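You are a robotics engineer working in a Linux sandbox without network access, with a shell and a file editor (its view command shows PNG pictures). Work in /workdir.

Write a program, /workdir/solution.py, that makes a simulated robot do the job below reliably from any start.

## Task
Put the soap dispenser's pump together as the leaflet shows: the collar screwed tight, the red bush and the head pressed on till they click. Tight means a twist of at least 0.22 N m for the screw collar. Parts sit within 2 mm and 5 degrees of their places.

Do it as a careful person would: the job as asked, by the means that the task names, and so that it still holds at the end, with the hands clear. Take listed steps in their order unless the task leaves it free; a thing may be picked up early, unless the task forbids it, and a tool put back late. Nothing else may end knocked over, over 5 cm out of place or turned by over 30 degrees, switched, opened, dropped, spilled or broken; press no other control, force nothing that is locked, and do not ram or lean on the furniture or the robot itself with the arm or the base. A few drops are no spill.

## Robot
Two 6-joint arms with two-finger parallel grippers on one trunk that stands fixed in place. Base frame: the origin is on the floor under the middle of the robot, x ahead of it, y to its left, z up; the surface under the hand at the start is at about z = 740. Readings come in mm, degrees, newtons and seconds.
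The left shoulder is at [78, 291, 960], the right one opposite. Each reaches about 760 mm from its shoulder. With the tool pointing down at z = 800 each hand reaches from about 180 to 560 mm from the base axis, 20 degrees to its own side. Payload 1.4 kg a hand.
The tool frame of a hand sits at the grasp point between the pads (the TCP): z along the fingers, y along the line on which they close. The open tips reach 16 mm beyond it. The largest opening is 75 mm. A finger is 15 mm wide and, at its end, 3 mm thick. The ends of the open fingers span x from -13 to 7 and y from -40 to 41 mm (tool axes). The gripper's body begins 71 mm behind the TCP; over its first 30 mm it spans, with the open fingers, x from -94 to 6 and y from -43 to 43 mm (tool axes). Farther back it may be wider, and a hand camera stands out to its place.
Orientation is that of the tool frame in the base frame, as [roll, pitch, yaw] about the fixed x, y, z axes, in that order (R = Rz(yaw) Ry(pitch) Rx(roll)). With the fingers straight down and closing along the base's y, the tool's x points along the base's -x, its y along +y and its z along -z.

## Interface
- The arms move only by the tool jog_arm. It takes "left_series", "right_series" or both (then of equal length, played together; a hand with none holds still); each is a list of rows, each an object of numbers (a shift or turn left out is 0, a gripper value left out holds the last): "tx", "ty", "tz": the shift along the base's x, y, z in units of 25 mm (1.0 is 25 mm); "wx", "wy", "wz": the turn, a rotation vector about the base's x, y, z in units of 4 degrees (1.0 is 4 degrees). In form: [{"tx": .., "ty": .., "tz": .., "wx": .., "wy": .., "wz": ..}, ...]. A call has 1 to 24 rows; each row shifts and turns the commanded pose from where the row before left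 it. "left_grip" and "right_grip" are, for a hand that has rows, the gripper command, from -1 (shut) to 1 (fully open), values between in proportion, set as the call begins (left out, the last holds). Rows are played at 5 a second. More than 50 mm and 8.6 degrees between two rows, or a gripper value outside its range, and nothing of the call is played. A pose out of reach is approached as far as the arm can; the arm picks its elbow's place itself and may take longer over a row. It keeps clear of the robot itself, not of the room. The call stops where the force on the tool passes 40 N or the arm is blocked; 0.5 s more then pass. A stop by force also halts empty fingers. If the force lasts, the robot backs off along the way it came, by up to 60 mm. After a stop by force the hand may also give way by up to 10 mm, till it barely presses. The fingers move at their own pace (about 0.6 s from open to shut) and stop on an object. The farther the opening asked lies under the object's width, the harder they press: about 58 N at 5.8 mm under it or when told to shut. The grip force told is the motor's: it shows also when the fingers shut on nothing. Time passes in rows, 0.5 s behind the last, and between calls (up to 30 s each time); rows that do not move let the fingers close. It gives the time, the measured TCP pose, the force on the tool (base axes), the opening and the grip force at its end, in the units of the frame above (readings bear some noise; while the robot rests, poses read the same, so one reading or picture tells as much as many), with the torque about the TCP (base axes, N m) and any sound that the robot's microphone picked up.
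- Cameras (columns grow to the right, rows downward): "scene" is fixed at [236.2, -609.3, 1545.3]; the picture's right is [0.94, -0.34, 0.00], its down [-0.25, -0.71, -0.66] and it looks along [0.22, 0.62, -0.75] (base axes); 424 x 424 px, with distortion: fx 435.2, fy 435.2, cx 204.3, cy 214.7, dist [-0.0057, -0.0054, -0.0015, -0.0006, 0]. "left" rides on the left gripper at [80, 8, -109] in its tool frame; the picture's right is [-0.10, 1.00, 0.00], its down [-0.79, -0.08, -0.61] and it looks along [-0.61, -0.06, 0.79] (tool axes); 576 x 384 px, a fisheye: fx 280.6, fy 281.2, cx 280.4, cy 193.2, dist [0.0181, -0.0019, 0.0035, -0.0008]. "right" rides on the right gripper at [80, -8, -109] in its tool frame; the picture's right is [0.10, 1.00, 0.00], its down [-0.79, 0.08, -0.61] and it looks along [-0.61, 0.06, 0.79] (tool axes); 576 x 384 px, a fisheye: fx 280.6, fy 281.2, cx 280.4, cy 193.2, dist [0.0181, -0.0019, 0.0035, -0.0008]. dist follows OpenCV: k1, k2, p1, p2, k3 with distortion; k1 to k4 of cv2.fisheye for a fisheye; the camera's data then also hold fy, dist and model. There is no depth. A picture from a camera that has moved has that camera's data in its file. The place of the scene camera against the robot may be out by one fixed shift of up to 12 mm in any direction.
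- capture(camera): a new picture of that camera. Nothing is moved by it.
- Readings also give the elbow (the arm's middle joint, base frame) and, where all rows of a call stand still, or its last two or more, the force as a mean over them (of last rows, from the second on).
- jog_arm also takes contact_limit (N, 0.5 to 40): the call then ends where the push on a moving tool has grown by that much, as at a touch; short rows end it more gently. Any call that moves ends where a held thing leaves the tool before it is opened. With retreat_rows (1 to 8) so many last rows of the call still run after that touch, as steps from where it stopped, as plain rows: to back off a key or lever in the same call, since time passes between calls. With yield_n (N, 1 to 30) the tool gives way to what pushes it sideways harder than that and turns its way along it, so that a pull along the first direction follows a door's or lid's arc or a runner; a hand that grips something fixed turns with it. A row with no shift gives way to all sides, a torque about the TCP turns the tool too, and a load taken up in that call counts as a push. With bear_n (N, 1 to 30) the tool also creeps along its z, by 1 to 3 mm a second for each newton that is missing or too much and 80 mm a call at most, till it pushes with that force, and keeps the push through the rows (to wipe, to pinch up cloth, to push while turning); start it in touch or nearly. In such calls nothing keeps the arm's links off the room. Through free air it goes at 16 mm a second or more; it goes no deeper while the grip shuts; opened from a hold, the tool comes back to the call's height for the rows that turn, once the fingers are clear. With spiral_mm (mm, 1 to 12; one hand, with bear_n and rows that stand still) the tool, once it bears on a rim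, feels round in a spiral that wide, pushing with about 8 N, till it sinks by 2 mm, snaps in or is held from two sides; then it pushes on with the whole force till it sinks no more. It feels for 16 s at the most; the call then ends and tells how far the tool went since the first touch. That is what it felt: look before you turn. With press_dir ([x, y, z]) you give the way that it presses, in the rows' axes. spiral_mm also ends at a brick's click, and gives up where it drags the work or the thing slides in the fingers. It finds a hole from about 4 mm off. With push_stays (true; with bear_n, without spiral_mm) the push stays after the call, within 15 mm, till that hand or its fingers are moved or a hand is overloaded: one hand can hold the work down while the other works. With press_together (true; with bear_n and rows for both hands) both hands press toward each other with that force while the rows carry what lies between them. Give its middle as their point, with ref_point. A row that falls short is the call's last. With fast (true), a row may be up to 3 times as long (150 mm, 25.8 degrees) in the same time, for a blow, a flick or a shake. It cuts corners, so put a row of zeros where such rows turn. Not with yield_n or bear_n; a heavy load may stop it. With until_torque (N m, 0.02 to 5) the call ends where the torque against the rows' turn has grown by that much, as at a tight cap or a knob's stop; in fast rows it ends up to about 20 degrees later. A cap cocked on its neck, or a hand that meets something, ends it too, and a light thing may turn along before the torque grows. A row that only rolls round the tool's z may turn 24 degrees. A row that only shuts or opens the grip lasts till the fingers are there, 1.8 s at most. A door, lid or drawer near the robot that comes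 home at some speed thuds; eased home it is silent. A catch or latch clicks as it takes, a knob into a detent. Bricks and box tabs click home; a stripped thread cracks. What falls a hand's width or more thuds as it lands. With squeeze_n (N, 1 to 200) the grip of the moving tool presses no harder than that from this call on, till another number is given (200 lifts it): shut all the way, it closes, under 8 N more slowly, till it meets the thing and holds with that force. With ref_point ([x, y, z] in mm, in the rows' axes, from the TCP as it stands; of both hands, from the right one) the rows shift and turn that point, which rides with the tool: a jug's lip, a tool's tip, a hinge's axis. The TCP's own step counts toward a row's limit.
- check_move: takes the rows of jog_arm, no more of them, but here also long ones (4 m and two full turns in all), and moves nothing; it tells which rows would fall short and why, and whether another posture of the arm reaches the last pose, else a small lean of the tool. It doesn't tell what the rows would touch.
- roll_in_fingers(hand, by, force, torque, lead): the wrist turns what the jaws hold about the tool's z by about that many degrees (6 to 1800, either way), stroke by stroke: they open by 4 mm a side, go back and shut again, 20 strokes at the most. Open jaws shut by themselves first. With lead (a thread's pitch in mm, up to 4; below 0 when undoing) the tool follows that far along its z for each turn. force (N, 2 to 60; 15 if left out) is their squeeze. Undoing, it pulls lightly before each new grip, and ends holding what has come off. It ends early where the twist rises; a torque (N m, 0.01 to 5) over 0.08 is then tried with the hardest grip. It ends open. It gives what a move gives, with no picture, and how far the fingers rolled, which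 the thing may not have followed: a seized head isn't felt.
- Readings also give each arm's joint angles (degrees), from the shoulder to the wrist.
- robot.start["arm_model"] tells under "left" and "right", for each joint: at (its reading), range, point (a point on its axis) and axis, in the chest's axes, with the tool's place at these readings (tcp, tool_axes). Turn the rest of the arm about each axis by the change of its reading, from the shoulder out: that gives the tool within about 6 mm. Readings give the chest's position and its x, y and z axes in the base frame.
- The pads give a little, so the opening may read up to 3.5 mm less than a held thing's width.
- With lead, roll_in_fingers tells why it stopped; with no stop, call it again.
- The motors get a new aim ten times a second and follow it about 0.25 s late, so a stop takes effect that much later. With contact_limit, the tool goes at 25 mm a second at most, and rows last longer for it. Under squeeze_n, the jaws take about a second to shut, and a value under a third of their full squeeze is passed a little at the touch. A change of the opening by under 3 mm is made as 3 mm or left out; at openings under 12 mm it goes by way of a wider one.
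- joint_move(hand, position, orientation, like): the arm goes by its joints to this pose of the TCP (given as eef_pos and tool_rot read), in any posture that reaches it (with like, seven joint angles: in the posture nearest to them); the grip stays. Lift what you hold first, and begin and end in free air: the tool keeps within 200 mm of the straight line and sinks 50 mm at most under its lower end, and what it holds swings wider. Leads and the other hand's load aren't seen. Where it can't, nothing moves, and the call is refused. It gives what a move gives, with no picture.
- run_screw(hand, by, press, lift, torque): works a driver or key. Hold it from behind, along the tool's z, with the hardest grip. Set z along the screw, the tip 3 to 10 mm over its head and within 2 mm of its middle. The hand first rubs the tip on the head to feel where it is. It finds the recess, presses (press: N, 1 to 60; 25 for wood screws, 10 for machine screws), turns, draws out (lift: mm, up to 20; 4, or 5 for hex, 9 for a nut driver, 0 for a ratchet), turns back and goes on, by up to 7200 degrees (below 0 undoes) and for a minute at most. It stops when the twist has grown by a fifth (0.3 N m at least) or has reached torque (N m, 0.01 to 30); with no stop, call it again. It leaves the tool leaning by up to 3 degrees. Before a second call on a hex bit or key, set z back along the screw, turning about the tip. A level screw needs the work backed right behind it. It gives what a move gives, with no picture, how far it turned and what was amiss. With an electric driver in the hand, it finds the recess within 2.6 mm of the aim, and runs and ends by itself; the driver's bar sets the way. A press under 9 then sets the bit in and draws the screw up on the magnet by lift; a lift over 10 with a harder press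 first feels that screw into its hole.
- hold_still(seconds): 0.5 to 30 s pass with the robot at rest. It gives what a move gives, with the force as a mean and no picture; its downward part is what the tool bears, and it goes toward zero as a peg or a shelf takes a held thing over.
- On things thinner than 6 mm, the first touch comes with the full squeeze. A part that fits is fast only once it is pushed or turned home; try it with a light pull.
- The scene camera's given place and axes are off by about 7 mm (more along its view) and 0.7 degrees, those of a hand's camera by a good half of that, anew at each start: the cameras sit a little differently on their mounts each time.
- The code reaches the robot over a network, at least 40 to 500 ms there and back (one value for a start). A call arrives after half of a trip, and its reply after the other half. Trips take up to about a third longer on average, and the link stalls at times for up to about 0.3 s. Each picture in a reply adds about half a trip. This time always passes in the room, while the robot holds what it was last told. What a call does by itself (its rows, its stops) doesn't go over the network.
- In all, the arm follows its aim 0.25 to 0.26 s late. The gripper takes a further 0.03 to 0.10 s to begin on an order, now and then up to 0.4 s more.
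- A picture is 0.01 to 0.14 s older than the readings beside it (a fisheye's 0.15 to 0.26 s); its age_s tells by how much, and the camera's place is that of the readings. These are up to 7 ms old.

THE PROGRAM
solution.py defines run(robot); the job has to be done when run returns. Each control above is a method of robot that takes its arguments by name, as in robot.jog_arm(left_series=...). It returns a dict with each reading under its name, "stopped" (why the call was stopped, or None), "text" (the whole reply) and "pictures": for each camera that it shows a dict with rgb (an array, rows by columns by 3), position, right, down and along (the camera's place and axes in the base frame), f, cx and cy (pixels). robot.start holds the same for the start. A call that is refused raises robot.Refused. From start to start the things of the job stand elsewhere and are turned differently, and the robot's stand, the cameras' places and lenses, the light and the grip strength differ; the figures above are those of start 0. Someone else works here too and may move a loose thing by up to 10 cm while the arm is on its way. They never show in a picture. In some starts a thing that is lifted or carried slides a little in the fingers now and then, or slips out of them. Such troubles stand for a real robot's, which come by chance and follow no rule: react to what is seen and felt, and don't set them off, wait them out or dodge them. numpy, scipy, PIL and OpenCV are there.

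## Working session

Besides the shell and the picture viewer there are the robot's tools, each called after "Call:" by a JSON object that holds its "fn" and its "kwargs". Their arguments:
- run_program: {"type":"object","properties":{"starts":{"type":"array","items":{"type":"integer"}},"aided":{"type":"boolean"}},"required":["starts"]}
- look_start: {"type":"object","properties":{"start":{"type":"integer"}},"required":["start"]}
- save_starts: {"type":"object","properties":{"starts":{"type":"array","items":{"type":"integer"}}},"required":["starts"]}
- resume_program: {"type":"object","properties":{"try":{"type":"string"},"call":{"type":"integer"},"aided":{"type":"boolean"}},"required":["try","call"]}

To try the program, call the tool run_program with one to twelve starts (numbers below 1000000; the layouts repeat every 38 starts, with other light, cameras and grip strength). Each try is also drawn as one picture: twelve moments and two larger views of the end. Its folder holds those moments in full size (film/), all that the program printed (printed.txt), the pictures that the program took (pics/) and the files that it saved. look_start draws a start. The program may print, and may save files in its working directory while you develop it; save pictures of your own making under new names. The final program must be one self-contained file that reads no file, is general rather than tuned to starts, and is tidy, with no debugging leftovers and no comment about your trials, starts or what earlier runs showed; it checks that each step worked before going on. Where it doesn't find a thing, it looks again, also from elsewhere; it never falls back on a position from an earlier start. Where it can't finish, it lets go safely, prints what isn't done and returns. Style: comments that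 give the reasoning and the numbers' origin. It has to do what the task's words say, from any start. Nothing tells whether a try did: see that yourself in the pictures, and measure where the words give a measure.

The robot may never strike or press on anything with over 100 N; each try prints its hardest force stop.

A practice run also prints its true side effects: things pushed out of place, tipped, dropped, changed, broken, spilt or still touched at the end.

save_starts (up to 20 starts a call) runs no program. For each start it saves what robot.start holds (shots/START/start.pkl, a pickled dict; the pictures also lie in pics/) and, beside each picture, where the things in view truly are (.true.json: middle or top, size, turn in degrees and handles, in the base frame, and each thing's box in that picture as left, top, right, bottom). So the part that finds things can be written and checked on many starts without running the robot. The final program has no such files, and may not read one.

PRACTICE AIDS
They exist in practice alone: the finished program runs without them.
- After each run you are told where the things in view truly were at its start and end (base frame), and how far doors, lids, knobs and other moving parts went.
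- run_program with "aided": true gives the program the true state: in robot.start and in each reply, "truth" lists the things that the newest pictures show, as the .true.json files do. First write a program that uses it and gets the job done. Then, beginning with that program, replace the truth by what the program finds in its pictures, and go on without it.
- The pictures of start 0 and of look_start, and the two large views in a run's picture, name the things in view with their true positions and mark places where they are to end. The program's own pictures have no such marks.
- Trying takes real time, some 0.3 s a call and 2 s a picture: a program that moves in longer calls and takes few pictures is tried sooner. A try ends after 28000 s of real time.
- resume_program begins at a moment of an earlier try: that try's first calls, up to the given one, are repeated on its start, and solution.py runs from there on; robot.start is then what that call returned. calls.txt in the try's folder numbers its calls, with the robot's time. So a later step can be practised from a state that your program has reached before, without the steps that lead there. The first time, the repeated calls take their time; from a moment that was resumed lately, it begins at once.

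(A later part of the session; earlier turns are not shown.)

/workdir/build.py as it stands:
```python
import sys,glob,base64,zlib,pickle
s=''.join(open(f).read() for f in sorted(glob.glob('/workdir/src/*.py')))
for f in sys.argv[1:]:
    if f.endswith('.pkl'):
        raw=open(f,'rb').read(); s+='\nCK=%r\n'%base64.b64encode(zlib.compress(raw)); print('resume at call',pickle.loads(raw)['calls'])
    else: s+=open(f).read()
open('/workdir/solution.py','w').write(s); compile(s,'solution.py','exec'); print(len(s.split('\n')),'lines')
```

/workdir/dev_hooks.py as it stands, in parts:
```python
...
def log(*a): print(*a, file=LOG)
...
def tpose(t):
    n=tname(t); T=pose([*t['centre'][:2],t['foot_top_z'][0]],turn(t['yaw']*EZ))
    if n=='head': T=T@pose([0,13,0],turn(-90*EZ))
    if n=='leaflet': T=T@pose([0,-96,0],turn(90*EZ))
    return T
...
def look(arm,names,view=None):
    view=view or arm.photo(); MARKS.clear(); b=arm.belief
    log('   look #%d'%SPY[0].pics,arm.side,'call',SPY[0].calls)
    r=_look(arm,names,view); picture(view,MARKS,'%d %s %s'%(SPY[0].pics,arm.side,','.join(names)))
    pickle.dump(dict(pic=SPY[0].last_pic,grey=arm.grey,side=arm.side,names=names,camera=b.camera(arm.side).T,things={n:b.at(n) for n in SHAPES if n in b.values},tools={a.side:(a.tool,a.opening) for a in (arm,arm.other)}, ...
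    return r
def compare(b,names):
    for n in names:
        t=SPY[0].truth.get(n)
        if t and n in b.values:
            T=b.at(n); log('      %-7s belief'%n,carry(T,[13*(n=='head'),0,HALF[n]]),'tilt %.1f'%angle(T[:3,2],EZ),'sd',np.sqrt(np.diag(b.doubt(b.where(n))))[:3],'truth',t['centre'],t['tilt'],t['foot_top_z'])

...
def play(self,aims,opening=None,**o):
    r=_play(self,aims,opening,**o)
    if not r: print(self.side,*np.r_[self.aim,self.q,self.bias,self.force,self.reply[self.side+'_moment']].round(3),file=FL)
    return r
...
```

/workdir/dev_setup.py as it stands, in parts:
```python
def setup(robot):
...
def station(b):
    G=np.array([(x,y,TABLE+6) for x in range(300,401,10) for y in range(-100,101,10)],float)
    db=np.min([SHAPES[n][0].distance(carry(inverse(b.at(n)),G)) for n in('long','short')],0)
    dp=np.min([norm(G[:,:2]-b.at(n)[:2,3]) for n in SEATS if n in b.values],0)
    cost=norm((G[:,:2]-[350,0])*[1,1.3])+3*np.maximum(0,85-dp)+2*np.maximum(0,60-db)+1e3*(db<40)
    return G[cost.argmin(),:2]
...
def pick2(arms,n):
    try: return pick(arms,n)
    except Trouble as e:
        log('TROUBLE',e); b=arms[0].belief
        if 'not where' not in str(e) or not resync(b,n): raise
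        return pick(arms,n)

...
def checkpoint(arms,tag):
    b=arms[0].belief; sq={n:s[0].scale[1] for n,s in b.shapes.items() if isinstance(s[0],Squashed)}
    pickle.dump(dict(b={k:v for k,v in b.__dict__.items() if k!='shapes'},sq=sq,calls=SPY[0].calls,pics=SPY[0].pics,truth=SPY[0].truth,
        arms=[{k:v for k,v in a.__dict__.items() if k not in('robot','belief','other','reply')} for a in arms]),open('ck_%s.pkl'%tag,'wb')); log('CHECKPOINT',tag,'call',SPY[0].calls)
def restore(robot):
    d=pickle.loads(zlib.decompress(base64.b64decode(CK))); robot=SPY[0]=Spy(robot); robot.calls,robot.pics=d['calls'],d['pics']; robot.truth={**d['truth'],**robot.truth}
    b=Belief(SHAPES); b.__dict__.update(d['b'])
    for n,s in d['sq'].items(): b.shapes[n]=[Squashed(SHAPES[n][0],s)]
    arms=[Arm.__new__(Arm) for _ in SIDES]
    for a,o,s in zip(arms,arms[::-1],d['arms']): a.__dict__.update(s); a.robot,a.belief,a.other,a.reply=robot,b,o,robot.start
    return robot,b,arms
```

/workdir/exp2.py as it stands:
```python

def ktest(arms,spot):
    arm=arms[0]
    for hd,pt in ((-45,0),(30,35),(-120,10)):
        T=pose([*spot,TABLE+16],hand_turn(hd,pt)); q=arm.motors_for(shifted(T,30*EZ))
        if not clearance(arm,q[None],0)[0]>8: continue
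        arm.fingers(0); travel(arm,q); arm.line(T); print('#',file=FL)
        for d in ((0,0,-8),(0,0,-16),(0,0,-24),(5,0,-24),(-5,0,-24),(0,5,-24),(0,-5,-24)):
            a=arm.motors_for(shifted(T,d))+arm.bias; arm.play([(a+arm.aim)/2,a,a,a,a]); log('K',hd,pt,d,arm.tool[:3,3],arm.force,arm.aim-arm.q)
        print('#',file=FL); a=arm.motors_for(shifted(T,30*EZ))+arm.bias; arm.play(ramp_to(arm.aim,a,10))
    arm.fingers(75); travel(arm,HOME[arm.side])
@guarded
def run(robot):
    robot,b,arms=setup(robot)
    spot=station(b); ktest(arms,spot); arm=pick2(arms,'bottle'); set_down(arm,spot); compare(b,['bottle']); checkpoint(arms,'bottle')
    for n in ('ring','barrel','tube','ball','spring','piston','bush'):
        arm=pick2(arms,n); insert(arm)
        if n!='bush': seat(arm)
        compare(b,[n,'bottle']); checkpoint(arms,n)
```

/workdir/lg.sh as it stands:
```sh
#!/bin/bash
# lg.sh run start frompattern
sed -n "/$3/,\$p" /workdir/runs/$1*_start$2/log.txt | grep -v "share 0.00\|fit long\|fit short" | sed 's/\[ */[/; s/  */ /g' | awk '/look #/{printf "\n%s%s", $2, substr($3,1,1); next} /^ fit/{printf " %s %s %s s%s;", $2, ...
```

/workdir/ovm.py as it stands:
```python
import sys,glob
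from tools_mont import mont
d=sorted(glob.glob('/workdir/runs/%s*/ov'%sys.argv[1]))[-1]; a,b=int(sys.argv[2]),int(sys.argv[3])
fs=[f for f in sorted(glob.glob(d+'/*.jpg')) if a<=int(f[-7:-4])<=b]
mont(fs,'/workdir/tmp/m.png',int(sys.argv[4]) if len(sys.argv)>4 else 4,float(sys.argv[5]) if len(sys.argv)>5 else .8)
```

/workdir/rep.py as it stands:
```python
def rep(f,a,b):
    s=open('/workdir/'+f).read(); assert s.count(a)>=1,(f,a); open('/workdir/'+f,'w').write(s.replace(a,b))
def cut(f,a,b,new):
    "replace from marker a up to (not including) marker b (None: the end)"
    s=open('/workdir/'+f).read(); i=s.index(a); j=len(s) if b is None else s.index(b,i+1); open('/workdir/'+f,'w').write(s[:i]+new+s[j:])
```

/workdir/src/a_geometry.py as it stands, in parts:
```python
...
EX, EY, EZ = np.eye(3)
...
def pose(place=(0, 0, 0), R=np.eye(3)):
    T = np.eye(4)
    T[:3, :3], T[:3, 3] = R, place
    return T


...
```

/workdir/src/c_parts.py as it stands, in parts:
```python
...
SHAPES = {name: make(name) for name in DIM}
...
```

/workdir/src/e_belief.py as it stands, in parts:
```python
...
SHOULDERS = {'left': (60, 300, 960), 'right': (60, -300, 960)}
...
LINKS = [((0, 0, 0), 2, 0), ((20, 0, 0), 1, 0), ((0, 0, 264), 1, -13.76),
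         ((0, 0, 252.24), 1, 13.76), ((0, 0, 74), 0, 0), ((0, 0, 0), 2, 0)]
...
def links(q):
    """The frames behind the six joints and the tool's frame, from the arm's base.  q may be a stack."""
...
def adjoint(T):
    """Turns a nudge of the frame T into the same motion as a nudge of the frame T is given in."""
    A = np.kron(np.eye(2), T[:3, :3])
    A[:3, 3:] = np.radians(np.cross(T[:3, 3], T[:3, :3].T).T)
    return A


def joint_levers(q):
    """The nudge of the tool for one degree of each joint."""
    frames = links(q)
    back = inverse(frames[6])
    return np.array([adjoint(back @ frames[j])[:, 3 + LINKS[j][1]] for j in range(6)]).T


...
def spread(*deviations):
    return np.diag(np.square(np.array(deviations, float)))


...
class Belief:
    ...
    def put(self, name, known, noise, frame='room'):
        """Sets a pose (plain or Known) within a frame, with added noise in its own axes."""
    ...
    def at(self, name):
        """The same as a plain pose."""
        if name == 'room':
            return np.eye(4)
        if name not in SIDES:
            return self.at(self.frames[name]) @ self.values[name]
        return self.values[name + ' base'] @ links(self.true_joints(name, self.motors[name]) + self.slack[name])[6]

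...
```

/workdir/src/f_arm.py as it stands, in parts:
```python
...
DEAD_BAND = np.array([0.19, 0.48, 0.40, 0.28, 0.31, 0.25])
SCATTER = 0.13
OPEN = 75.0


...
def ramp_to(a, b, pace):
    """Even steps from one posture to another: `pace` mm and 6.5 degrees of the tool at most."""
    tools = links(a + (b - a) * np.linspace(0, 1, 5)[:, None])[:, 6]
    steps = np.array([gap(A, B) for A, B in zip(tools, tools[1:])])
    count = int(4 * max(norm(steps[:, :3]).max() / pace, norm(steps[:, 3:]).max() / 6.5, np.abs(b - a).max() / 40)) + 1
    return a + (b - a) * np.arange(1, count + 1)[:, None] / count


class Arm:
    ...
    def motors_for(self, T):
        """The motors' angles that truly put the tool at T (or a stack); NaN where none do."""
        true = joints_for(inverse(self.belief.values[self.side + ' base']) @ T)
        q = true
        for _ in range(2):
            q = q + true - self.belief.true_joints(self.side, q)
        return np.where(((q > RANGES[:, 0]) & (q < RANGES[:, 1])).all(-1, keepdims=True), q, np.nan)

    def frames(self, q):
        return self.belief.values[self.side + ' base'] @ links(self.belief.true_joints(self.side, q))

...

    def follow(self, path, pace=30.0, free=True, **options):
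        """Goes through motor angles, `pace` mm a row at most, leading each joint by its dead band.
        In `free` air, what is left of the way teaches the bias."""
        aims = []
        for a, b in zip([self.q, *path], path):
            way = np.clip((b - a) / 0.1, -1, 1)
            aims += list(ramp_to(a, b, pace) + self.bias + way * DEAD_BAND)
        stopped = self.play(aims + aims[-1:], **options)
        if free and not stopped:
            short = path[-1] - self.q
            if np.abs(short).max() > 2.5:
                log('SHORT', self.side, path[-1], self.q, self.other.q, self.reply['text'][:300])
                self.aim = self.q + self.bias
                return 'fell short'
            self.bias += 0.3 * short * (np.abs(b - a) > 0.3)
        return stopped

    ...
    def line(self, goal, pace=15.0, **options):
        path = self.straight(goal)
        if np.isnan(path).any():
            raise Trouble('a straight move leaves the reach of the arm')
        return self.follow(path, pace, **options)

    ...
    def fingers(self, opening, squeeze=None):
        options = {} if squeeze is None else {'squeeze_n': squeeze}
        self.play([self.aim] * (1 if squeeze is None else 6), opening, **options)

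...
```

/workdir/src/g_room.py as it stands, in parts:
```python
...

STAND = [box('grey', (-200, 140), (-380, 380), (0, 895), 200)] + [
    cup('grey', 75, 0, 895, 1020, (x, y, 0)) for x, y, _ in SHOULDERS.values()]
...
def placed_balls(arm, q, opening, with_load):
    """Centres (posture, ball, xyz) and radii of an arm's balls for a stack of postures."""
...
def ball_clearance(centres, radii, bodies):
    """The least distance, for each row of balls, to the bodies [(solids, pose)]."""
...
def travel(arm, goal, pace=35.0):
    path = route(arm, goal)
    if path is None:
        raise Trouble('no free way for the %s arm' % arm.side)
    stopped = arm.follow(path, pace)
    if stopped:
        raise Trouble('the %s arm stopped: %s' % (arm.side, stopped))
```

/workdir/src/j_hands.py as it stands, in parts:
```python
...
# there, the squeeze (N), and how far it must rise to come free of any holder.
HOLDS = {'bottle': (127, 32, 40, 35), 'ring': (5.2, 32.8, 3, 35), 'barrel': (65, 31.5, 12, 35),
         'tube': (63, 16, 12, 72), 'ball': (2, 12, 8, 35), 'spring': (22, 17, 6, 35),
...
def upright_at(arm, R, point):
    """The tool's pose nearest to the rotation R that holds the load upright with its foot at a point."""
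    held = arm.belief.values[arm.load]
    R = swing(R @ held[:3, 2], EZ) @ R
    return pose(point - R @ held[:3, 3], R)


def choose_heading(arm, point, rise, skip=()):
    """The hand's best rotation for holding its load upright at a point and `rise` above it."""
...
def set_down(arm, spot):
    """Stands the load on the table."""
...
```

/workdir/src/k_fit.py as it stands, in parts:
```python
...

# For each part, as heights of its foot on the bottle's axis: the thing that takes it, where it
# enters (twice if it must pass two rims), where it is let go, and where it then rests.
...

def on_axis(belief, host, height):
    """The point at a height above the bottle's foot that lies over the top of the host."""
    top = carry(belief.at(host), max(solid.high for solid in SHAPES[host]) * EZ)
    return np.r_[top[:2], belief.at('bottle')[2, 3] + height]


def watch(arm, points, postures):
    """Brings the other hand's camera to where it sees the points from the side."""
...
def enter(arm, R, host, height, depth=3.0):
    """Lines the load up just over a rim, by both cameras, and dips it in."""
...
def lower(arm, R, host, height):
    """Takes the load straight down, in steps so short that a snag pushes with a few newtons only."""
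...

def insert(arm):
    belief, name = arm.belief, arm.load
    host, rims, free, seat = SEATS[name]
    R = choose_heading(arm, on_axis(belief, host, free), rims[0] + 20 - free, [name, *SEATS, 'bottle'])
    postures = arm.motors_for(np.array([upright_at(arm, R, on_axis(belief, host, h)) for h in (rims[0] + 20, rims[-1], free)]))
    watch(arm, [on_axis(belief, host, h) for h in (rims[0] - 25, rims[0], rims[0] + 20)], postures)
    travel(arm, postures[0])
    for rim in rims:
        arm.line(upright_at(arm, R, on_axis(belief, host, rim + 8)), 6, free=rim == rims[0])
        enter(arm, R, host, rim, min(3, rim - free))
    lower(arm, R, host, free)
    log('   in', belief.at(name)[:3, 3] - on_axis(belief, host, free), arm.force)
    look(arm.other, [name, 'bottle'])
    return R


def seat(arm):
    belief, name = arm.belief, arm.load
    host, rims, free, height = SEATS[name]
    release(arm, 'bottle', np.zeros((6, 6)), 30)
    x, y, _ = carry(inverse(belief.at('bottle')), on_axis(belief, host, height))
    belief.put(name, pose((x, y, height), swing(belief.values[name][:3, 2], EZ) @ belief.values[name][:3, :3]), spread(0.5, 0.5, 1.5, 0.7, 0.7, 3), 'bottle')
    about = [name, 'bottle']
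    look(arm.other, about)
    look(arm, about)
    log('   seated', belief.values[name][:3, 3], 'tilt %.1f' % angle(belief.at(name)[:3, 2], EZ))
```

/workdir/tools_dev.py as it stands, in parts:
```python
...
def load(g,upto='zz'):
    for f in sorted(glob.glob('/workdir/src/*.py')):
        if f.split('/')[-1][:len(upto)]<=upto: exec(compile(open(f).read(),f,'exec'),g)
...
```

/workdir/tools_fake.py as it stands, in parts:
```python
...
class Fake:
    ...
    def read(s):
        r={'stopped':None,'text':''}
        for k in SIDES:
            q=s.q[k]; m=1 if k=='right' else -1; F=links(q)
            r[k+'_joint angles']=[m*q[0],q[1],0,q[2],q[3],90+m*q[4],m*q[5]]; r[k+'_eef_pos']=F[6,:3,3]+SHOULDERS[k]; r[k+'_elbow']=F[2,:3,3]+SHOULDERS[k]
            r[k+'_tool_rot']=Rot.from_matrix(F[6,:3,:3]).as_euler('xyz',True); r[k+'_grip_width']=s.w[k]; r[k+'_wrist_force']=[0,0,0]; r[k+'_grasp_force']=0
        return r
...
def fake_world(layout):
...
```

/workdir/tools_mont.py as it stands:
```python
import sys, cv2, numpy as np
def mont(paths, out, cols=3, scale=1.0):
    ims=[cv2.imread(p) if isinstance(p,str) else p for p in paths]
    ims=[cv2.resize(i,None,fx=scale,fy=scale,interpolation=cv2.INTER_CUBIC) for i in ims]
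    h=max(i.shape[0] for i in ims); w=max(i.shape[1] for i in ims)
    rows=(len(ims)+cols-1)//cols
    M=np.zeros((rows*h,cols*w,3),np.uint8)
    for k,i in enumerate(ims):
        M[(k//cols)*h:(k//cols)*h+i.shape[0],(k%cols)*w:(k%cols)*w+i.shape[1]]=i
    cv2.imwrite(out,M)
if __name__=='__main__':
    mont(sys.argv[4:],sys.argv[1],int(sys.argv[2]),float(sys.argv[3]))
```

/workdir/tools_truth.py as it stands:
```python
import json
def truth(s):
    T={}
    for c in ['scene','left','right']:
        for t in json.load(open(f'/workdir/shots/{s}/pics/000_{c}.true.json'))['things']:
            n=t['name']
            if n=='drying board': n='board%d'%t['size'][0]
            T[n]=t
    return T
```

View /workdir/tmp/m.png

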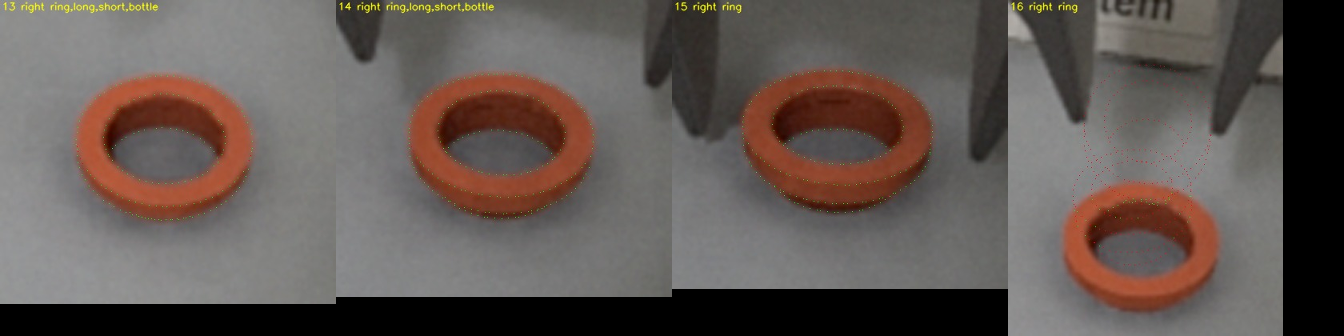

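```bash
cd /workdir; export OMP_NUM_THREADS=1; grep -A3 SHORT runs/019_start16/log.txt | cut -c1-300; cat > tmp/kfit.py <<'E'
import sys; sys.path.insert(0,'/workdir')
from tools_dev import *; load(globals())
D=[]
for run in ('019_start16','019_start4'):
    parts=open('/workdir/runs/%s/forces.txt'%run).read().split('#\n')
    for p in parts[1::2]: D+=[l.split()[1:] for l in p.strip().split('\n')]
D=np.array(D,float)
aim,q,bias,F,M=D[:,:6],D[:,6:12],D[:,12:18],D[:,18:21],D[:,21:24]
tau=[]
for k in range(len(D)):
    fr=links(q[k]); p=fr[6,:3,3]
    tau.append([fr[j,:3,LINKS[j][1]]@(np.cross((p-fr[j,:3,3])/1000,F[k])+M[k]) for j in range(6)])
tau=np.array(tau); e=aim-q
print(np.c_[e,-tau,F,M]); print(q[::7],bias[::7])
for j in range(6):
    A=np.c_[e[:,j],np.ones(len(e))]; c,res,_,_=np.linalg.lstsq(A,-tau[:,j],rcond=None)
    print('  j',j,'K Nm/deg %.3f  off %.3f  rms %.3f  sd tau %.3f'%(c[0],c[1],np.std(A@c+tau[:,j]),tau[:,j].std()), 'K Nm/rad %.1f'%(c[0]*57.3))
E
python3 tmp/kfit.py
```

```text
SHORT left [-60.2   39.24  99.48  39.84 -34.46 -87.83] [-56.85  43.27  92.8   42.79 -21.12 -56.02] [ -9.18  -7.62 101.93  70.66  -2.49  -8.78] t: 53.7
left_eef_pos: [297.2, -16.0, 774.7]
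left_tool_rot: [168.8, 18.1, 177.6]
left_wrist_force: [-0.4, 0.6, -0.4]
[[ 0.01  1.46  0.04 -1.35 -0.06 -0.05  0.12  1.72  0.71 -0.29 -0.06 -0.01 -0.32  0.01  4.75  0.06  0.04 -0.02]
 [-0.01  2.46  0.17 -2.43 -0.05 -0.01  0.09  2.65  0.59 -0.88 -0.05 -0.05 -1.5   1.75  8.18  0.03  0.02 -0.05]
 [-0.03  3.36  0.34 -3.59 -0.07 -0.05  0.02  3.49  0.64 -1.31 -0.   -0.01 -2.2   2.74 11.09  0.08  0.   -0.01]
 [ 0.31  3.38  0.03 -3.89 -0.12  0.4   0.28  3.39  0.3  -1.56 -0.15  0.05 -3.43  3.12 11.29  0.03  0.    0.02]
 [-0.35  2.9   1.32 -4.02 -0.15 -0.53 -0.45  4.76  2.86  0.06  0.12 -0.05  2.48 -1.28 11.39  0.11  0.1  -0.02]
 [ 0.26  2.98  1.19 -3.72 -0.08  0.32  0.25  4.74  2.87  0.07 -0.11  0.08  1.13 -2.53 11.34  0.18  0.07  0.03]
 [-0.29  3.27  0.22 -4.19 -0.18 -0.44 -0.3   3.19 -0.04 -1.76  0.   -0.06 -2.82  4.87 11.16 -0.07  0.05 -0.02]
 [-0.02  1.3   0.45 -1.84  0.03  0.07 -0.01  1.39 -0.17 -0.93 -0.    0.01 -2.13  2.43  4.98 -0.01 -0.04  0.02]
 [-0.02  2.22  0.6  -2.95  0.02  0.06  0.09  2.41  0.17 -1.15 -0.04 -0.02 -2.58  2.77  7.74 -0.03 -0.05 -0.02]
 [ 0.02  3.17  0.69 -3.98  0.    0.02 -0.08  3.72  0.87 -1.14  0.02 -0.   -2.17  2.8  10.69 -0.06 -0.11  0.01]
 [ 0.24  3.21  0.46 -4.41 -0.    0.41  0.39  3.22  0.19 -1.6  -0.17  0.02 -3.99  3.24 10.41 -0.01 -0.05 -0.01]
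 [-0.32  2.72  1.74 -4.36  0.04 -0.44 -0.31  4.99  3.01  0.15  0.04 -0.03  2.47 -1.7  11.25  0.09  0.11 -0.02]
 [ 0.19  2.66  1.84 -4.41 -0.03  0.35  0.18  4.92  2.84  0.01 -0.13  0.12  1.11 -2.19 11.37  0.13  0.07  0.07]
 [-0.25  2.92  0.93 -4.91  0.01 -0.39 -0.19  3.19 -0.01 -1.79  0.   -0.04 -3.4   4.72 10.7  -0.05 -0.01 -0.01]
 [ 0.12  1.44  0.51 -1.78  0.1  -0.06  0.27  1.88  0.47 -0.41  0.15 -0.11 -1.7   1.07  5.75  0.03  0.07 -0.01]
 [ 0.03  2.54  0.63 -2.93  0.14 -0.26  0.18  2.6   0.2  -0.89  0.27 -0.12 -3.26  2.96  8.64 -0.02  0.05  0.06]
 [ 0.44  3.35  0.78 -4.1   1.19 -0.24  0.32  3.66  0.12 -1.37  0.47 -0.24 -4.99  4.53 12.4   0.    0.01  0.04]
 [ 0.99  3.68  0.13 -4.06  1.25 -0.43  1.02  3.88  0.28 -1.33  0.26 -0.21 -6.35  3.55 12.87  0.   -0.02  0.05]
 [ 0.33  2.93  1.31 -3.78  2.11 -1.13  0.85  4.56  2.2  -0.12  0.42 -0.09 -2.1  -0.61 12.04  0.12  0.07  0.  ]
 [ 1.24  2.86  1.54 -4.17  2.17 -0.38  1.78  4.98  2.49 -0.05  0.19 -0.04 -3.92 -1.99 13.    0.16  0.01  0.04]
 [ 0.52  3.43  0.28 -4.13  2.18 -1.21  0.14  3.52 -0.02 -1.46  0.55 -0.27 -4.72  4.92 12.19  0.01  0.02  0.03]
 [ 0.15  1.74  0.33 -2.11  0.12  0.48  0.02  1.71 -0.07 -0.83  0.07  0.12 -2.31  2.69  6.    0.01 -0.02 -0.02]
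 [ 0.19  2.67  0.57 -3.32  0.14  0.49  0.07  2.94  0.43 -0.95  0.07  0.09 -2.64  3.1   9.34  0.    0.01 -0.07]
 [ 0.19  3.71  0.68 -4.45  0.14  0.58  0.08  4.2   0.98 -1.07  0.12  0.13 -2.92  3.3  12.78  0.06  0.02 -0.05]
 [ 0.51  3.66  0.74 -5.11  0.16  0.99  0.75  3.98  0.24 -1.62 -0.1   0.29 -5.7   3.96 13.25  0.06 -0.05 -0.01]
 [ 0.02  3.11  1.86 -5.02  0.49  0.67 -0.05  5.26  2.7  -0.13  0.21  0.02  0.08  0.08 13.57  0.18  0.1   0.  ]
 [ 0.6   3.32  1.48 -4.42  0.5   1.49  0.73  5.22  2.59 -0.2  -0.04  0.12 -1.74 -0.86 13.64  0.22  0.02  0.07]
 [ 0.    3.72  0.51 -4.96  0.48  0.81  0.06  4.11  0.4  -1.55  0.12  0.22 -4.11  4.78 13.46  0.03  0.03 -0.04]]
[[-51.07  50.82  83.74  43.5    0.72  -3.48]
 [-48.61  54.82  75.53  48.11   1.02  -3.41]
 [-57.25  44.8   95.97  35.16 -34.01 -86.23]
 [-50.9   45.35  92.27  37.33  10.29  68.72]] [[-0.14  0.27 -0.36  0.14 -0.09 -0.1 ]
 [-0.13  0.23 -0.15 -0.09 -0.01 -0.01]
 [-0.05  0.13  0.   -0.21 -0.05  0.  ]
 [-0.03  0.36 -0.11 -0.12 -0.03  0.12]]
  j 0 K Nm/deg 1.167  off 0.013  rms 0.170  sd tau 0.448 K Nm/rad 66.9
  j 1 K Nm/deg 1.094  off 0.451  rms 0.827  sd tau 1.113 K Nm/rad 62.7
  j 2 K Nm/deg 1.764  off -0.353  rms 0.556  sd tau 1.115 K Nm/rad 101.1
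  j 3 K Nm/deg 0.116  off -0.430  rms 0.623  sd tau 0.634 K Nm/rad 6.6
  j 4 K Nm/deg 0.200  off 0.005  rms 0.115  sd tau 0.181 K Nm/rad 11.4
  j 5 K Nm/deg 0.173  off -0.012  rms 0.073  sd tau 0.125 K Nm/rad 9.9
```

```bash
cd /workdir; export OMP_NUM_THREADS=1; tail -12 runs/019_start16/log.txt | cut -c1-200;  grep -A22 SHORT runs/019_start16/log.txt | cut -c1-200 | head -20; tail -3 runs/019_start16/forces.txt; cat > tmp/t1.py <<'E'
import sys; sys.path.insert(0,'/workdir')
from tools_dev import *; load(globals()); exec(open('/workdir/tools_fake.py').read())
robot,b,arms=fake_world(16); arm=arms[0]
for q in ([-60.2,39.24,99.48,39.84,-34.46,-87.83],[-56.85,43.27,92.8,42.79,-21.12,-56.02]):
    q=np.array([q]); c,r=placed_balls(arm,q,0,False); F=links(q[0]); 
    k=np.argsort(c[0,:,0]-r)[:5]; print(np.c_[c[0,k],r[k]]); print(ball_clearance(c,r,[(STAND,np.eye(4))]), F[:,:3,3]+SHOULDERS['left'])
E
python3 tmp/t1.py
```

```text
         ~^^^^^^^
  File "solution.py", line 1579, in run
    spot=station(b); ktest(arms,spot); arm=pick2(arms,'bottle'); set_down(arm,spot); compare(b,['bottle']); checkpoint(arms,'bottle')
                     ~~~~~^^^^^^^^^^^
  File "solution.py", line 1571, in ktest
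    arm.fingers(0); travel(arm,q); arm.line(T); print('#',file=FL)
                    ~~~~~~^^^^^^^
  File "solution.py", line 1075, in travel
    raise Trouble('the %s arm stopped: %s' % (arm.side, stopped))
<run_path>.Trouble: the left arm stopped: fell short

time 30.869152307510376 calls 29 cpu 6.195655236
SHORT left [-60.2   39.24  99.48  39.84 -34.46 -87.83] [-56.85  43.27  92.8   42.79 -21.12 -56.02] [ -9.18  -7.62 101.93  70.66  -2.49  -8.78] t: 53.7
left_eef_pos: [297.2, -16.0, 774.7]
left_tool_rot: [168.8, 18.1, 177.6]
left_wrist_force: [-0.4, 0.6, -0.4]
left_moment: [0.02, 0.04, -0.02]
left_grip_width: 0.0
left_grasp_force: 45.7
left_joint angles: [56.9, 43.3, 0.0, 92.8, 42.8, 111.1, 56.0]
left_elbow: [169.9, 132.0, 1152.0]
left hand 
Traceback (most recent call last):
  File "solution.py", line 1538, in run
    try: f(robot)
         ~^^^^^^^
  File "solution.py", line 1579, in run
    spot=station(b); ktest(arms,spot); arm=pick2(arms,'bottle'); set_down(arm,spot); compare(b,['bottle']); checkpoint(arms,'bottle')
                     ~~~~~^^^^^^^^^^^
  File "solution.py", line 1571, in ktest
    arm.fingers(0); travel(arm,q); arm.line(T); print('#',file=FL)
                    ~~~~~~^^^^^^^
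left -51.063 47.878 82.295 48.034 0.662 -3.537 -51.001 48.477 82.595 47.51 0.825 -3.455 -0.143 0.266 -0.363 0.141 -0.09 -0.102 1.5 -0.9 -1.6 -0.02 0.02 -0.01
left -51.063 47.878 82.295 48.034 0.662 -3.537 -50.993 48.485 82.595 47.496 0.828 -3.402 -0.143 0.266 -0.363 0.141 -0.09 -0.102 1.57 -1.83 -0.99 0.0 0.01 0.0
left -60.536 39.027 99.516 39.699 -34.864 -88.185 -56.855 43.27 92.803 42.795 -21.116 -56.018 -0.143 0.266 -0.363 0.141 -0.09 -0.102 -0.4 0.6 -0.4 0.02 0.04 -0.02
[[ 117.22  200.08 1075.97   50.  ]
 [ 136.14  167.06 1122.35   50.  ]
 [ 153.16  137.34 1164.1    48.  ]
 [ 179.57   91.22 1126.68   48.  ]
 [ 205.98   45.1  1089.25   48.  ]]
[18.87] [[  60.    300.    960.  ]
 [  69.94  282.64  960.  ]
 [ 152.93  137.73 1164.47]
 [ 255.67  -41.66 1019.93]
 [ 256.59  -43.27  945.96]
 [ 256.59  -43.27  945.96]
 [ 307.99  -16.61  783.97]]
[[ 127.3   196.96 1068.97   50.  ]
 [ 149.85  162.44 1112.56   50.  ]
 [ 170.14  131.37 1151.79   48.  ]
 [ 200.11   85.48 1116.85   48.  ]
 [ 184.46  -24.43  853.22   24.  ]]
[18.63] [[  60.    300.    960.  ]
 [  70.94  283.26  960.  ]
 [ 169.89  131.75 1152.23]
 [ 286.47  -46.74 1017.4 ]
 [ 287.27  -47.97  943.42]
 [ 287.27  -47.97  943.42]
 [ 297.33  -16.03  774.69]]
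```

View /workdir/runs/019_start16/film.png

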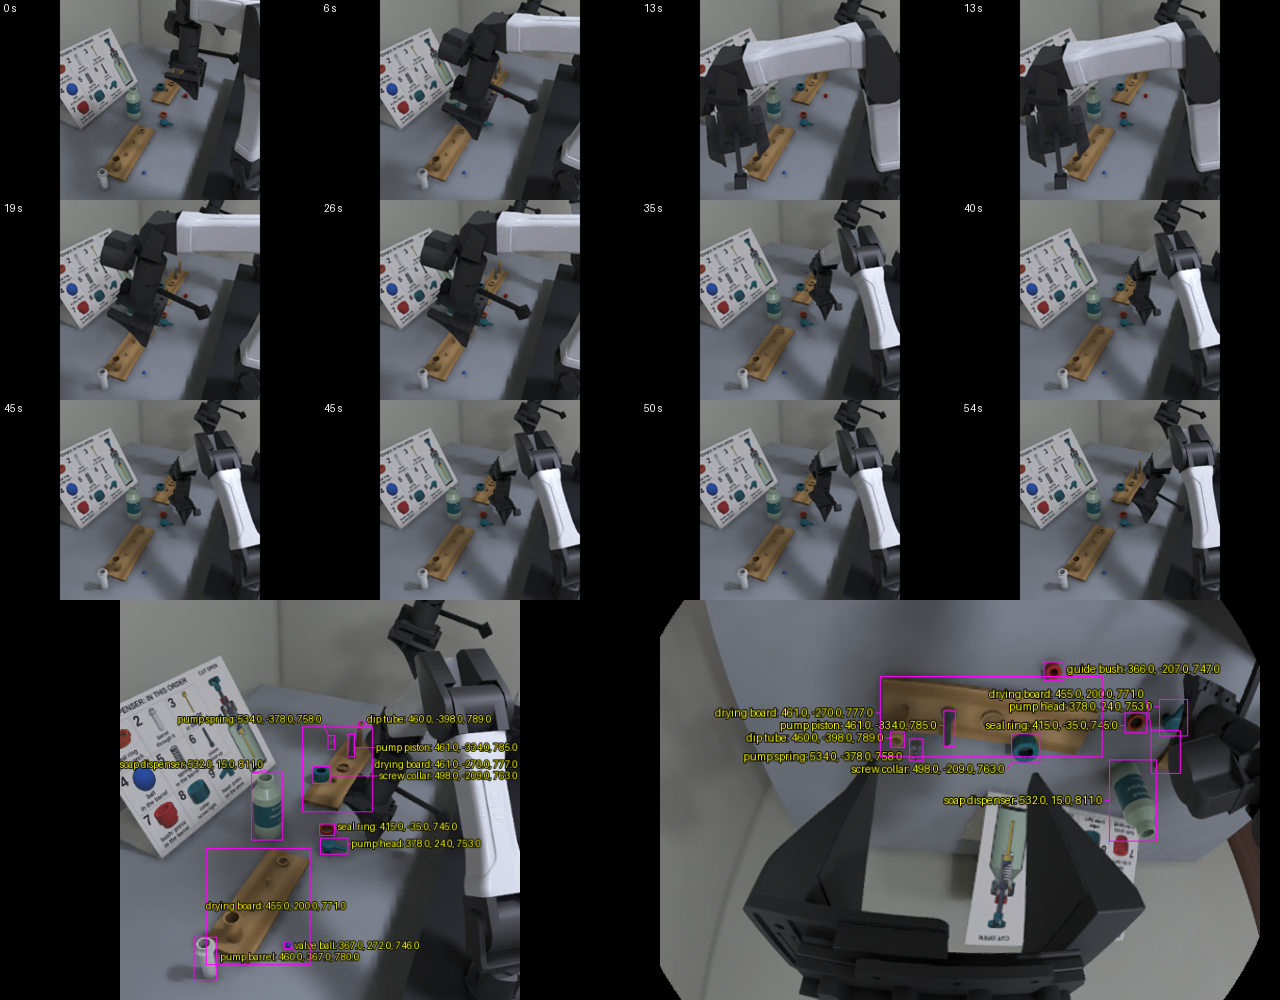

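```bash
cd /workdir; export OMP_NUM_THREADS=1
cat > tmp/ed.py <<'E'
import sys; sys.path.insert(0,'/workdir')
from rep import *
rep('src/g_room.py',"(-200, 140), (-380, 380), (0, 895)","(-200, 165), (-380, 380), (0, 905)")
rep('src/f_arm.py',"self.reply['text'][:300]","self.reply['text'][-400:]")
rep('src/f_arm.py',"SCATTER = 0.13\n","SCATTER = 0.13\nSTIFFNESS = np.array([80, 80, 80, 10, 10, 10])      # N m a radian, from pressing on the table\n")
rep('src/f_arm.py',"    def follow(self, path, pace=30.0, free=True, **options):",'''    def strain_for(self, q, push, twist=0.0):
        """How far beyond the postures q the motors must aim to push the load straight down with
        `push` N, and to twist it clockwise with `twist` N m.  Aiming lower would not do: the
        wrist is so much softer than the arm that the hand would swerve."""
        point = self.belief.values[self.load][:3, 3] if self.load else 15 * EZ
        levers = adjoint(pose(-point)) @ joint_levers(q)
        down = -self.frames(q)[6, 2, :3]
        return np.degrees((np.degrees(push * down @ levers[:3]) / 1000 + twist * down @ levers[3:]) / STIFFNESS)

    def follow(self, path, pace=30.0, free=True, push=0.0, **options):''')
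rep('src/f_arm.py',"aims += list(ramp_to(a, b, pace) + self.bias + way * DEAD_BAND)","aims += [q + self.bias + way * DEAD_BAND + (push and self.strain_for(q, push)) for q in ramp_to(a, b, pace)]")
rep('src/j_hands.py',"'ring': (5.2, 32.8, 3, 35)","'ring': (3.8, 32.8, 3, 35)")
cut('src/k_fit.py',"# For each part, as heights","def on_axis",'''# For each part, as heights of its foot above the bottle's: the rims that it must pass (whose, and
# where), where it is let go, and where it then rests.
BARREL = 77.6
MOUTH, STEM = BARREL + 80.2, BARREL + 126
SEATS = {'ring': ([('bottle', 142)], 138.5, 136),
         'barrel': ([('ring', 146)], BARREL + 6, BARREL),
         'tube': ([('barrel', MOUTH), ('barrel', MOUTH - 60)], MOUTH - 62, 24),
         'ball': ([('barrel', MOUTH)], MOUTH - 0.5, 89),
         'spring': ([('barrel', MOUTH)], MOUTH - 20, 101),
         'piston': ([('barrel', MOUTH)], MOUTH - 18, 137),
         'bush': ([('piston', STEM), ('barrel', MOUTH)], MOUTH - 2, MOUTH - 5.8),
         'collar': ([('piston', STEM), ('bush', 149.5)], 142, 129),
         'head': ([('piston', STEM)], STEM - 3, STEM - 12)}


''')
cut('src/k_fit.py',"def insert(arm):","def seat(arm):",'''def insert(arm):
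    belief, name = arm.belief, arm.load
    rims, free, _ = SEATS[name]
    (host, first), (_, last) = rims[0], rims[-1]
    R = choose_heading(arm, on_axis(belief, host, free), first + 20 - free, [name, *SEATS, 'bottle'])
    postures = arm.motors_for(np.array([upright_at(arm, R, on_axis(belief, host, h)) for h in (first + 20, last, free)]))
    watch(arm, [on_axis(belief, host, h) for h in (min(first, MOUTH) - 25, first, first + 20)], postures)
    travel(arm, postures[0])
    for host, rim in rims:
        arm.line(upright_at(arm, R, on_axis(belief, host, rim + 8)), 6, free=rim == first)
        enter(arm, R, host, rim, min(3, rim - free))
    lower(arm, R, host, free)
    log('   in', belief.at(name)[:3, 3] - on_axis(belief, host, free), arm.force)
    look(arm.other, [name, 'bottle'])
    return R


def press(arm, forces):
    """Pushes the load straight down, harder and harder, till it clicks.  Returns whether it did."""
    q, heard = arm.q, False
    for force in forces:
        aim = q + arm.bias + arm.strain_for(q, force)
        arm.play([*ramp_to(arm.aim, aim, 5), aim, aim, aim])
        log('   press', force, arm.force, arm.belief.at(arm.load)[:3, 3], arm.q - q)
        heard = 'click' in arm.reply['text']
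        if heard:
            break
    arm.play(ramp_to(arm.aim, arm.q + arm.bias, 8))
    return heard


''')
rep('src/k_fit.py',"    host, rims, free, height = SEATS[name]\n","    rims, _, height = SEATS[name]\n    host = rims[-1][0]\n")
open('/workdir/exp2.py','w').write('''
def pick3(arms,n):
    for k in range(3):
        try: return pick2(arms,n)
        except Trouble as e:
            if 'come along' not in str(e): raise
            a=[a for a in arms if a.load][0]; a.load=None; b=a.belief; b.shapes[n]=SHAPES[n]; b.put(n,tpose(SPY[0].truth[n]),spread(.6,.6,.1,.1,.1,.5)); a.fingers(60)
@guarded
def run(robot):
    robot,b,arms=setup(robot)
    spot=station(b); arm=pick3(arms,'bottle'); set_down(arm,spot); compare(b,['bottle']); checkpoint(arms,'bottle')
    for n in ('ring','barrel','tube','ball','spring','piston','bush','collar'):
        arm=pick3(arms,n); insert(arm); checkpoint(arms,n+'_in')
        if n=='bush': press(arm,(4,8,12,16,20,25,30)); log(arm.reply.keys())
        if n!='collar': seat(arm)
        compare(b,[n,'bottle']); checkpoint(arms,n)
''')
E
python3 tmp/ed.py; python3 build.py dev_hooks.py dev_setup.py exp2.py
```

```text
1608 lines
```

Call:
{"fn": "run_program", "kwargs": {"starts": [4,16,8], "aided": true}}

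```text
start 4: the program ran to its end; ended at 316 s after 211 calls; force stops 0; side effects: none; picture: runs/020_start4/film.png
truly, at the start (base frame, mm): soap dispenser middle [516.0, -29.0, 811.0], turned 96.0 degrees; seal ring middle [569.0, -213.0, 745.0], turned 28.0 degrees; pump barrel middle [554.0, 174.0, 780.0], turned 119.0 degrees; dip tube middle [448.0, -413.0, 789.0], turned -83.0 degrees; valve ball middle [354.0, 80.0, 746.0], turned 103.0 degrees; pump spring middle [379.0, -86.0, 758.0], turned -132.0 degrees; pump piston middle [441.0, -350.0, 785.0], turned -83.0 degrees; guide bush middle [436.0, 31.0, 747.0], turned 68.0 degrees; screw collar middle [559.0, -126.0, 751.0], turned -116.0 degrees; pump head middle [478.0, 106.0, 765.0], turned 52.0 degrees; drying board middle [434.0, -286.0, 777.0], turned -83.0 degrees; drying board middle [436.0, 173.0, 771.0], turned -88.0 degrees
truly, at the end (base frame, mm): soap dispenser middle [338.0, -13.0, 811.0], turned 108.0 degrees; seal ring middle [338.0, -12.0, 881.0], turned 55.0 degrees; pump barrel middle [338.0, -12.0, 858.0], turned 88.0 degrees; pump spring middle [379.0, -86.0, 758.0], turned -132.0 degrees; pump piston middle [441.0, -350.0, 785.0], turned -83.0 degrees; guide bush middle [436.0, 31.0, 747.0], turned 68.0 degrees; screw collar middle [559.0, -126.0, 751.0], turned -116.0 degrees; pump head middle [478.0, 106.0, 765.0], turned 52.0 degrees; drying board middle [434.0, -286.0, 777.0], turned -83.0 degrees; drying board middle [436.0, 173.0, 771.0], turned -88.0 degrees; leaflet middle [734.0, -112.0, 873.0], turned -85.0 degrees
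FAILED ry: return pick(arms,n)
                ~~~~^^^^^^^^
  File "solution.py", line 1288, in pick
    raise Trouble('the %s is not where it was' % name)
<run_path>.Trouble: the spring is not where it was

start 16: the program ran to its end; ended at 252 s after 170 calls; force stops 0; side effects: none; picture: runs/020_start16/film.png
truly, at the start (base frame, mm): soap dispenser middle [532.0, 15.0, 811.0], turned -86.0 degrees; seal ring middle [415.0, -35.0, 745.0], turned -110.0 degrees; pump barrel middle [460.0, 367.0, 780.0], turned 98.0 degrees; dip tube middle [460.0, -398.0, 789.0], turned -90.0 degrees; valve ball middle [367.0, 272.0, 746.0], turned 18.0 degrees; pump spring middle [534.0, -378.0, 758.0], turned -132.0 degrees; pump piston middle [461.0, -334.0, 785.0], turned -90.0 degrees; guide bush middle [366.0, -207.0, 747.0], turned -112.0 degrees; screw collar middle [498.0, -209.0, 763.0], turned 11.0 degrees; pump head middle [378.0, 24.0, 753.0], turned -91.0 degrees; drying board middle [455.0, 200.0, 771.0], turned -90.0 degrees; drying board middle [461.0, -270.0, 777.0], turned -90.0 degrees
truly, at the end (base frame, mm): soap dispenser middle [309.0, -12.0, 811.0], turned -74.0 degrees; seal ring middle [308.0, -12.0, 881.0], turned -96.0 degrees; pump barrel middle [308.0, -12.0, 858.0], turned 24.0 degrees; pump spring middle [534.0, -378.0, 758.0], turned -132.0 degrees; pump piston middle [460.0, -334.0, 785.0], turned -90.0 degrees; guide bush middle [366.0, -207.0, 747.0], turned -112.0 degrees; screw collar middle [498.0, -209.0, 763.0], turned 11.0 degrees; pump head middle [378.0, 24.0, 753.0], turned -91.0 degrees; drying board middle [461.0, -270.0, 777.0], turned -90.0 degrees; drying board middle [455.0, 200.0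, 771.0], turned -90.0 degrees; leaflet middle [759.0, -40.0, 873.0], turned -97.0 degrees
FAILED ry: return pick(arms,n)
                ~~~~^^^^^^^^
  File "solution.py", line 1288, in pick
    raise Trouble('the %s is not where it was' % name)
<run_path>.Trouble: the spring is not where it was

start 8: the program ran to its end; ended at 121 s after 93 calls; force stops 0; side effects: none; picture: runs/020_start8/film.png
truly, at the start (base frame, mm): soap dispenser middle [549.0, 10.0, 811.0], turned 177.0 degrees; seal ring middle [552.0, -155.0, 745.0], turned -140.0 degrees; pump barrel middle [445.0, 340.0, 780.0], turned 176.0 degrees; dip tube middle [455.0, -298.0, 789.0], turned -90.0 degrees; valve ball middle [382.0, 198.0, 746.0], turned 35.0 degrees; pump spring middle [390.0, -325.0, 758.0], turned 102.0 degrees; pump piston middle [455.0, -234.0, 785.0], turned -90.0 degrees; guide bush middle [431.0, 37.0, 747.0], turned 168.0 degrees; screw collar middle [368.0, 25.0, 751.0], turned -78.0 degrees; pump head middle [545.0, 217.0, 753.0], turned -34.0 degrees; drying board middle [474.0, 196.0, 771.0], turned -92.0 degrees; drying board middle [455.0, -170.0, 777.0], turned -90.0 degrees
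truly, at the end (base frame, mm): soap dispenser middle [299.0, -28.0, 811.0], turned 153.0 degrees; seal ring middle [554.0, -187.0, 745.0], turned -173.0 degrees; pump barrel middle [445.0, 340.0, 780.0], turned 176.0 degrees; dip tube middle [455.0, -298.0, 789.0], turned -90.0 degrees; valve ball middle [382.0, 198.0, 746.0], turned 35.0 degrees; pump spring middle [390.0, -325.0, 758.0], turned 102.0 degrees; pump piston middle [455.0, -234.0, 785.0], turned -90.0 degrees; guide bush middle [431.0, 37.0, 747.0], turned 168.0 degrees; screw collar middle [368.0, 25.0, 751.0], turned -78.0 degrees; pump head middle [545.0, 217.0, 753.0], turned -34.0 degrees; drying board middle [455.0, -170.0, 777.0], turned -90.0 degrees; leaflet middle [721.0, 5.0, 873.0], turned -87.0 degrees; drying board middle [474.0, 196.0, 771.0], turned -92.0 degrees
FAILED                ~~~~~~^^^^^
  File "solution.py", line 1433, in insert
    belief, name = arm.belief, arm.load
                   ^^^^^^^^^^
AttributeError: 'NoneType' object has no attribute 'belief'
```

```bash
cd /workdir; export OMP_NUM_THREADS=1; ./lg.sh 020 4 "^pick spring" | head -8; ./lg.sh 020 16 "^pick spring" | head -8; ./lg.sh 020 8 "^pick ring" | head -40;  python3 ovm.py 020_start8 13 24 4 .8
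```

```text
pick spring right opening 31 pitch 20
#65r spring 70 0.63 s2.4; spring* 69 0.67 s4.2; bottle 369 0.82 s6.0; bottle* 370 0.80 s2.4;
#66r spring 79 0.53 s0.8; spring* 79 0.65 s2.5; bottle 365 0.78 s1.5;
TROUBLE the spring is not where it was
Traceback (most recent call last):
 File "solution.py", line 1565, in run
 try: f(robot)

pick spring right opening 31 pitch 10
#61r spring 65 0.51 s1.3; spring* 65 0.51 s0.6;
TROUBLE the spring is not where it was
Traceback (most recent call last):
 File "solution.py", line 1565, in run
 try: f(robot)
 ~^^^^^^^

pick ring right opening 46.8 pitch 20
#13r ring 211 0.98 s3.5;
#14r ring 227 0.97 s1.9;
#15r ring 236 0.96 s2.0;
 at grip True [0.76 -0.15 0.38 -0.74 0.43 -0.83]
 shut 25.5 0.8
#16r ring* 218 0.11 s5.2;
TROUBLE the ring did not come along
pick ring right opening 46.8 pitch 10
#17r ring 195 0.71 s3.7; ring* 197 0.71 s3.5;
#18r ring 221 0.62 s8.7; ring* 217 0.73 s3.5;
#19r ring 235 0.69 s2.9; ring* 233 0.66 s2.1;
 at grip False [-1.2 -0.31 1.73 0.51 0.41 2.28]
 shut 24.6 0.6
#20r ring 201 0.12 s2.7; ring* 209 0.69 s5.8;
TROUBLE the ring did not come along
pick ring right opening 46.8 pitch 10
#21r ring 199 0.67 s1.9; ring* 198 0.67 s2.0;
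#22r ring 225 0.66 s2.5; ring* 223 0.70 s2.9;
#23r ring 235 0.67 s2.6; ring* 236 0.66 s2.3;
 at grip False [1.18 0.22 1.26 -0.19 1.15 0.34]
 shut 24.1 1.5
#24r ring 194 0.35 s5.6; ring* 215 0.64 s5.7;
TROUBLE the ring did not come along
Traceback (most recent call last):
 File "solution.py", line 1565, in run
 try: f(robot)
 ~^^^^^^^
 File "solution.py", line 1604, in run
 arm=pick3(arms,n); insert(arm); checkpoint(arms,n+'_in')
 ~~~~~~^^^^^
 File "solution.py", line 1433, in insert
 belief, name = arm.belief, arm.load
 ^^^^^^^^^^
AttributeError: 'NoneType' object has no attribute 'belief'

time 92.90585064888 calls 93 cpu 14.76180412
```

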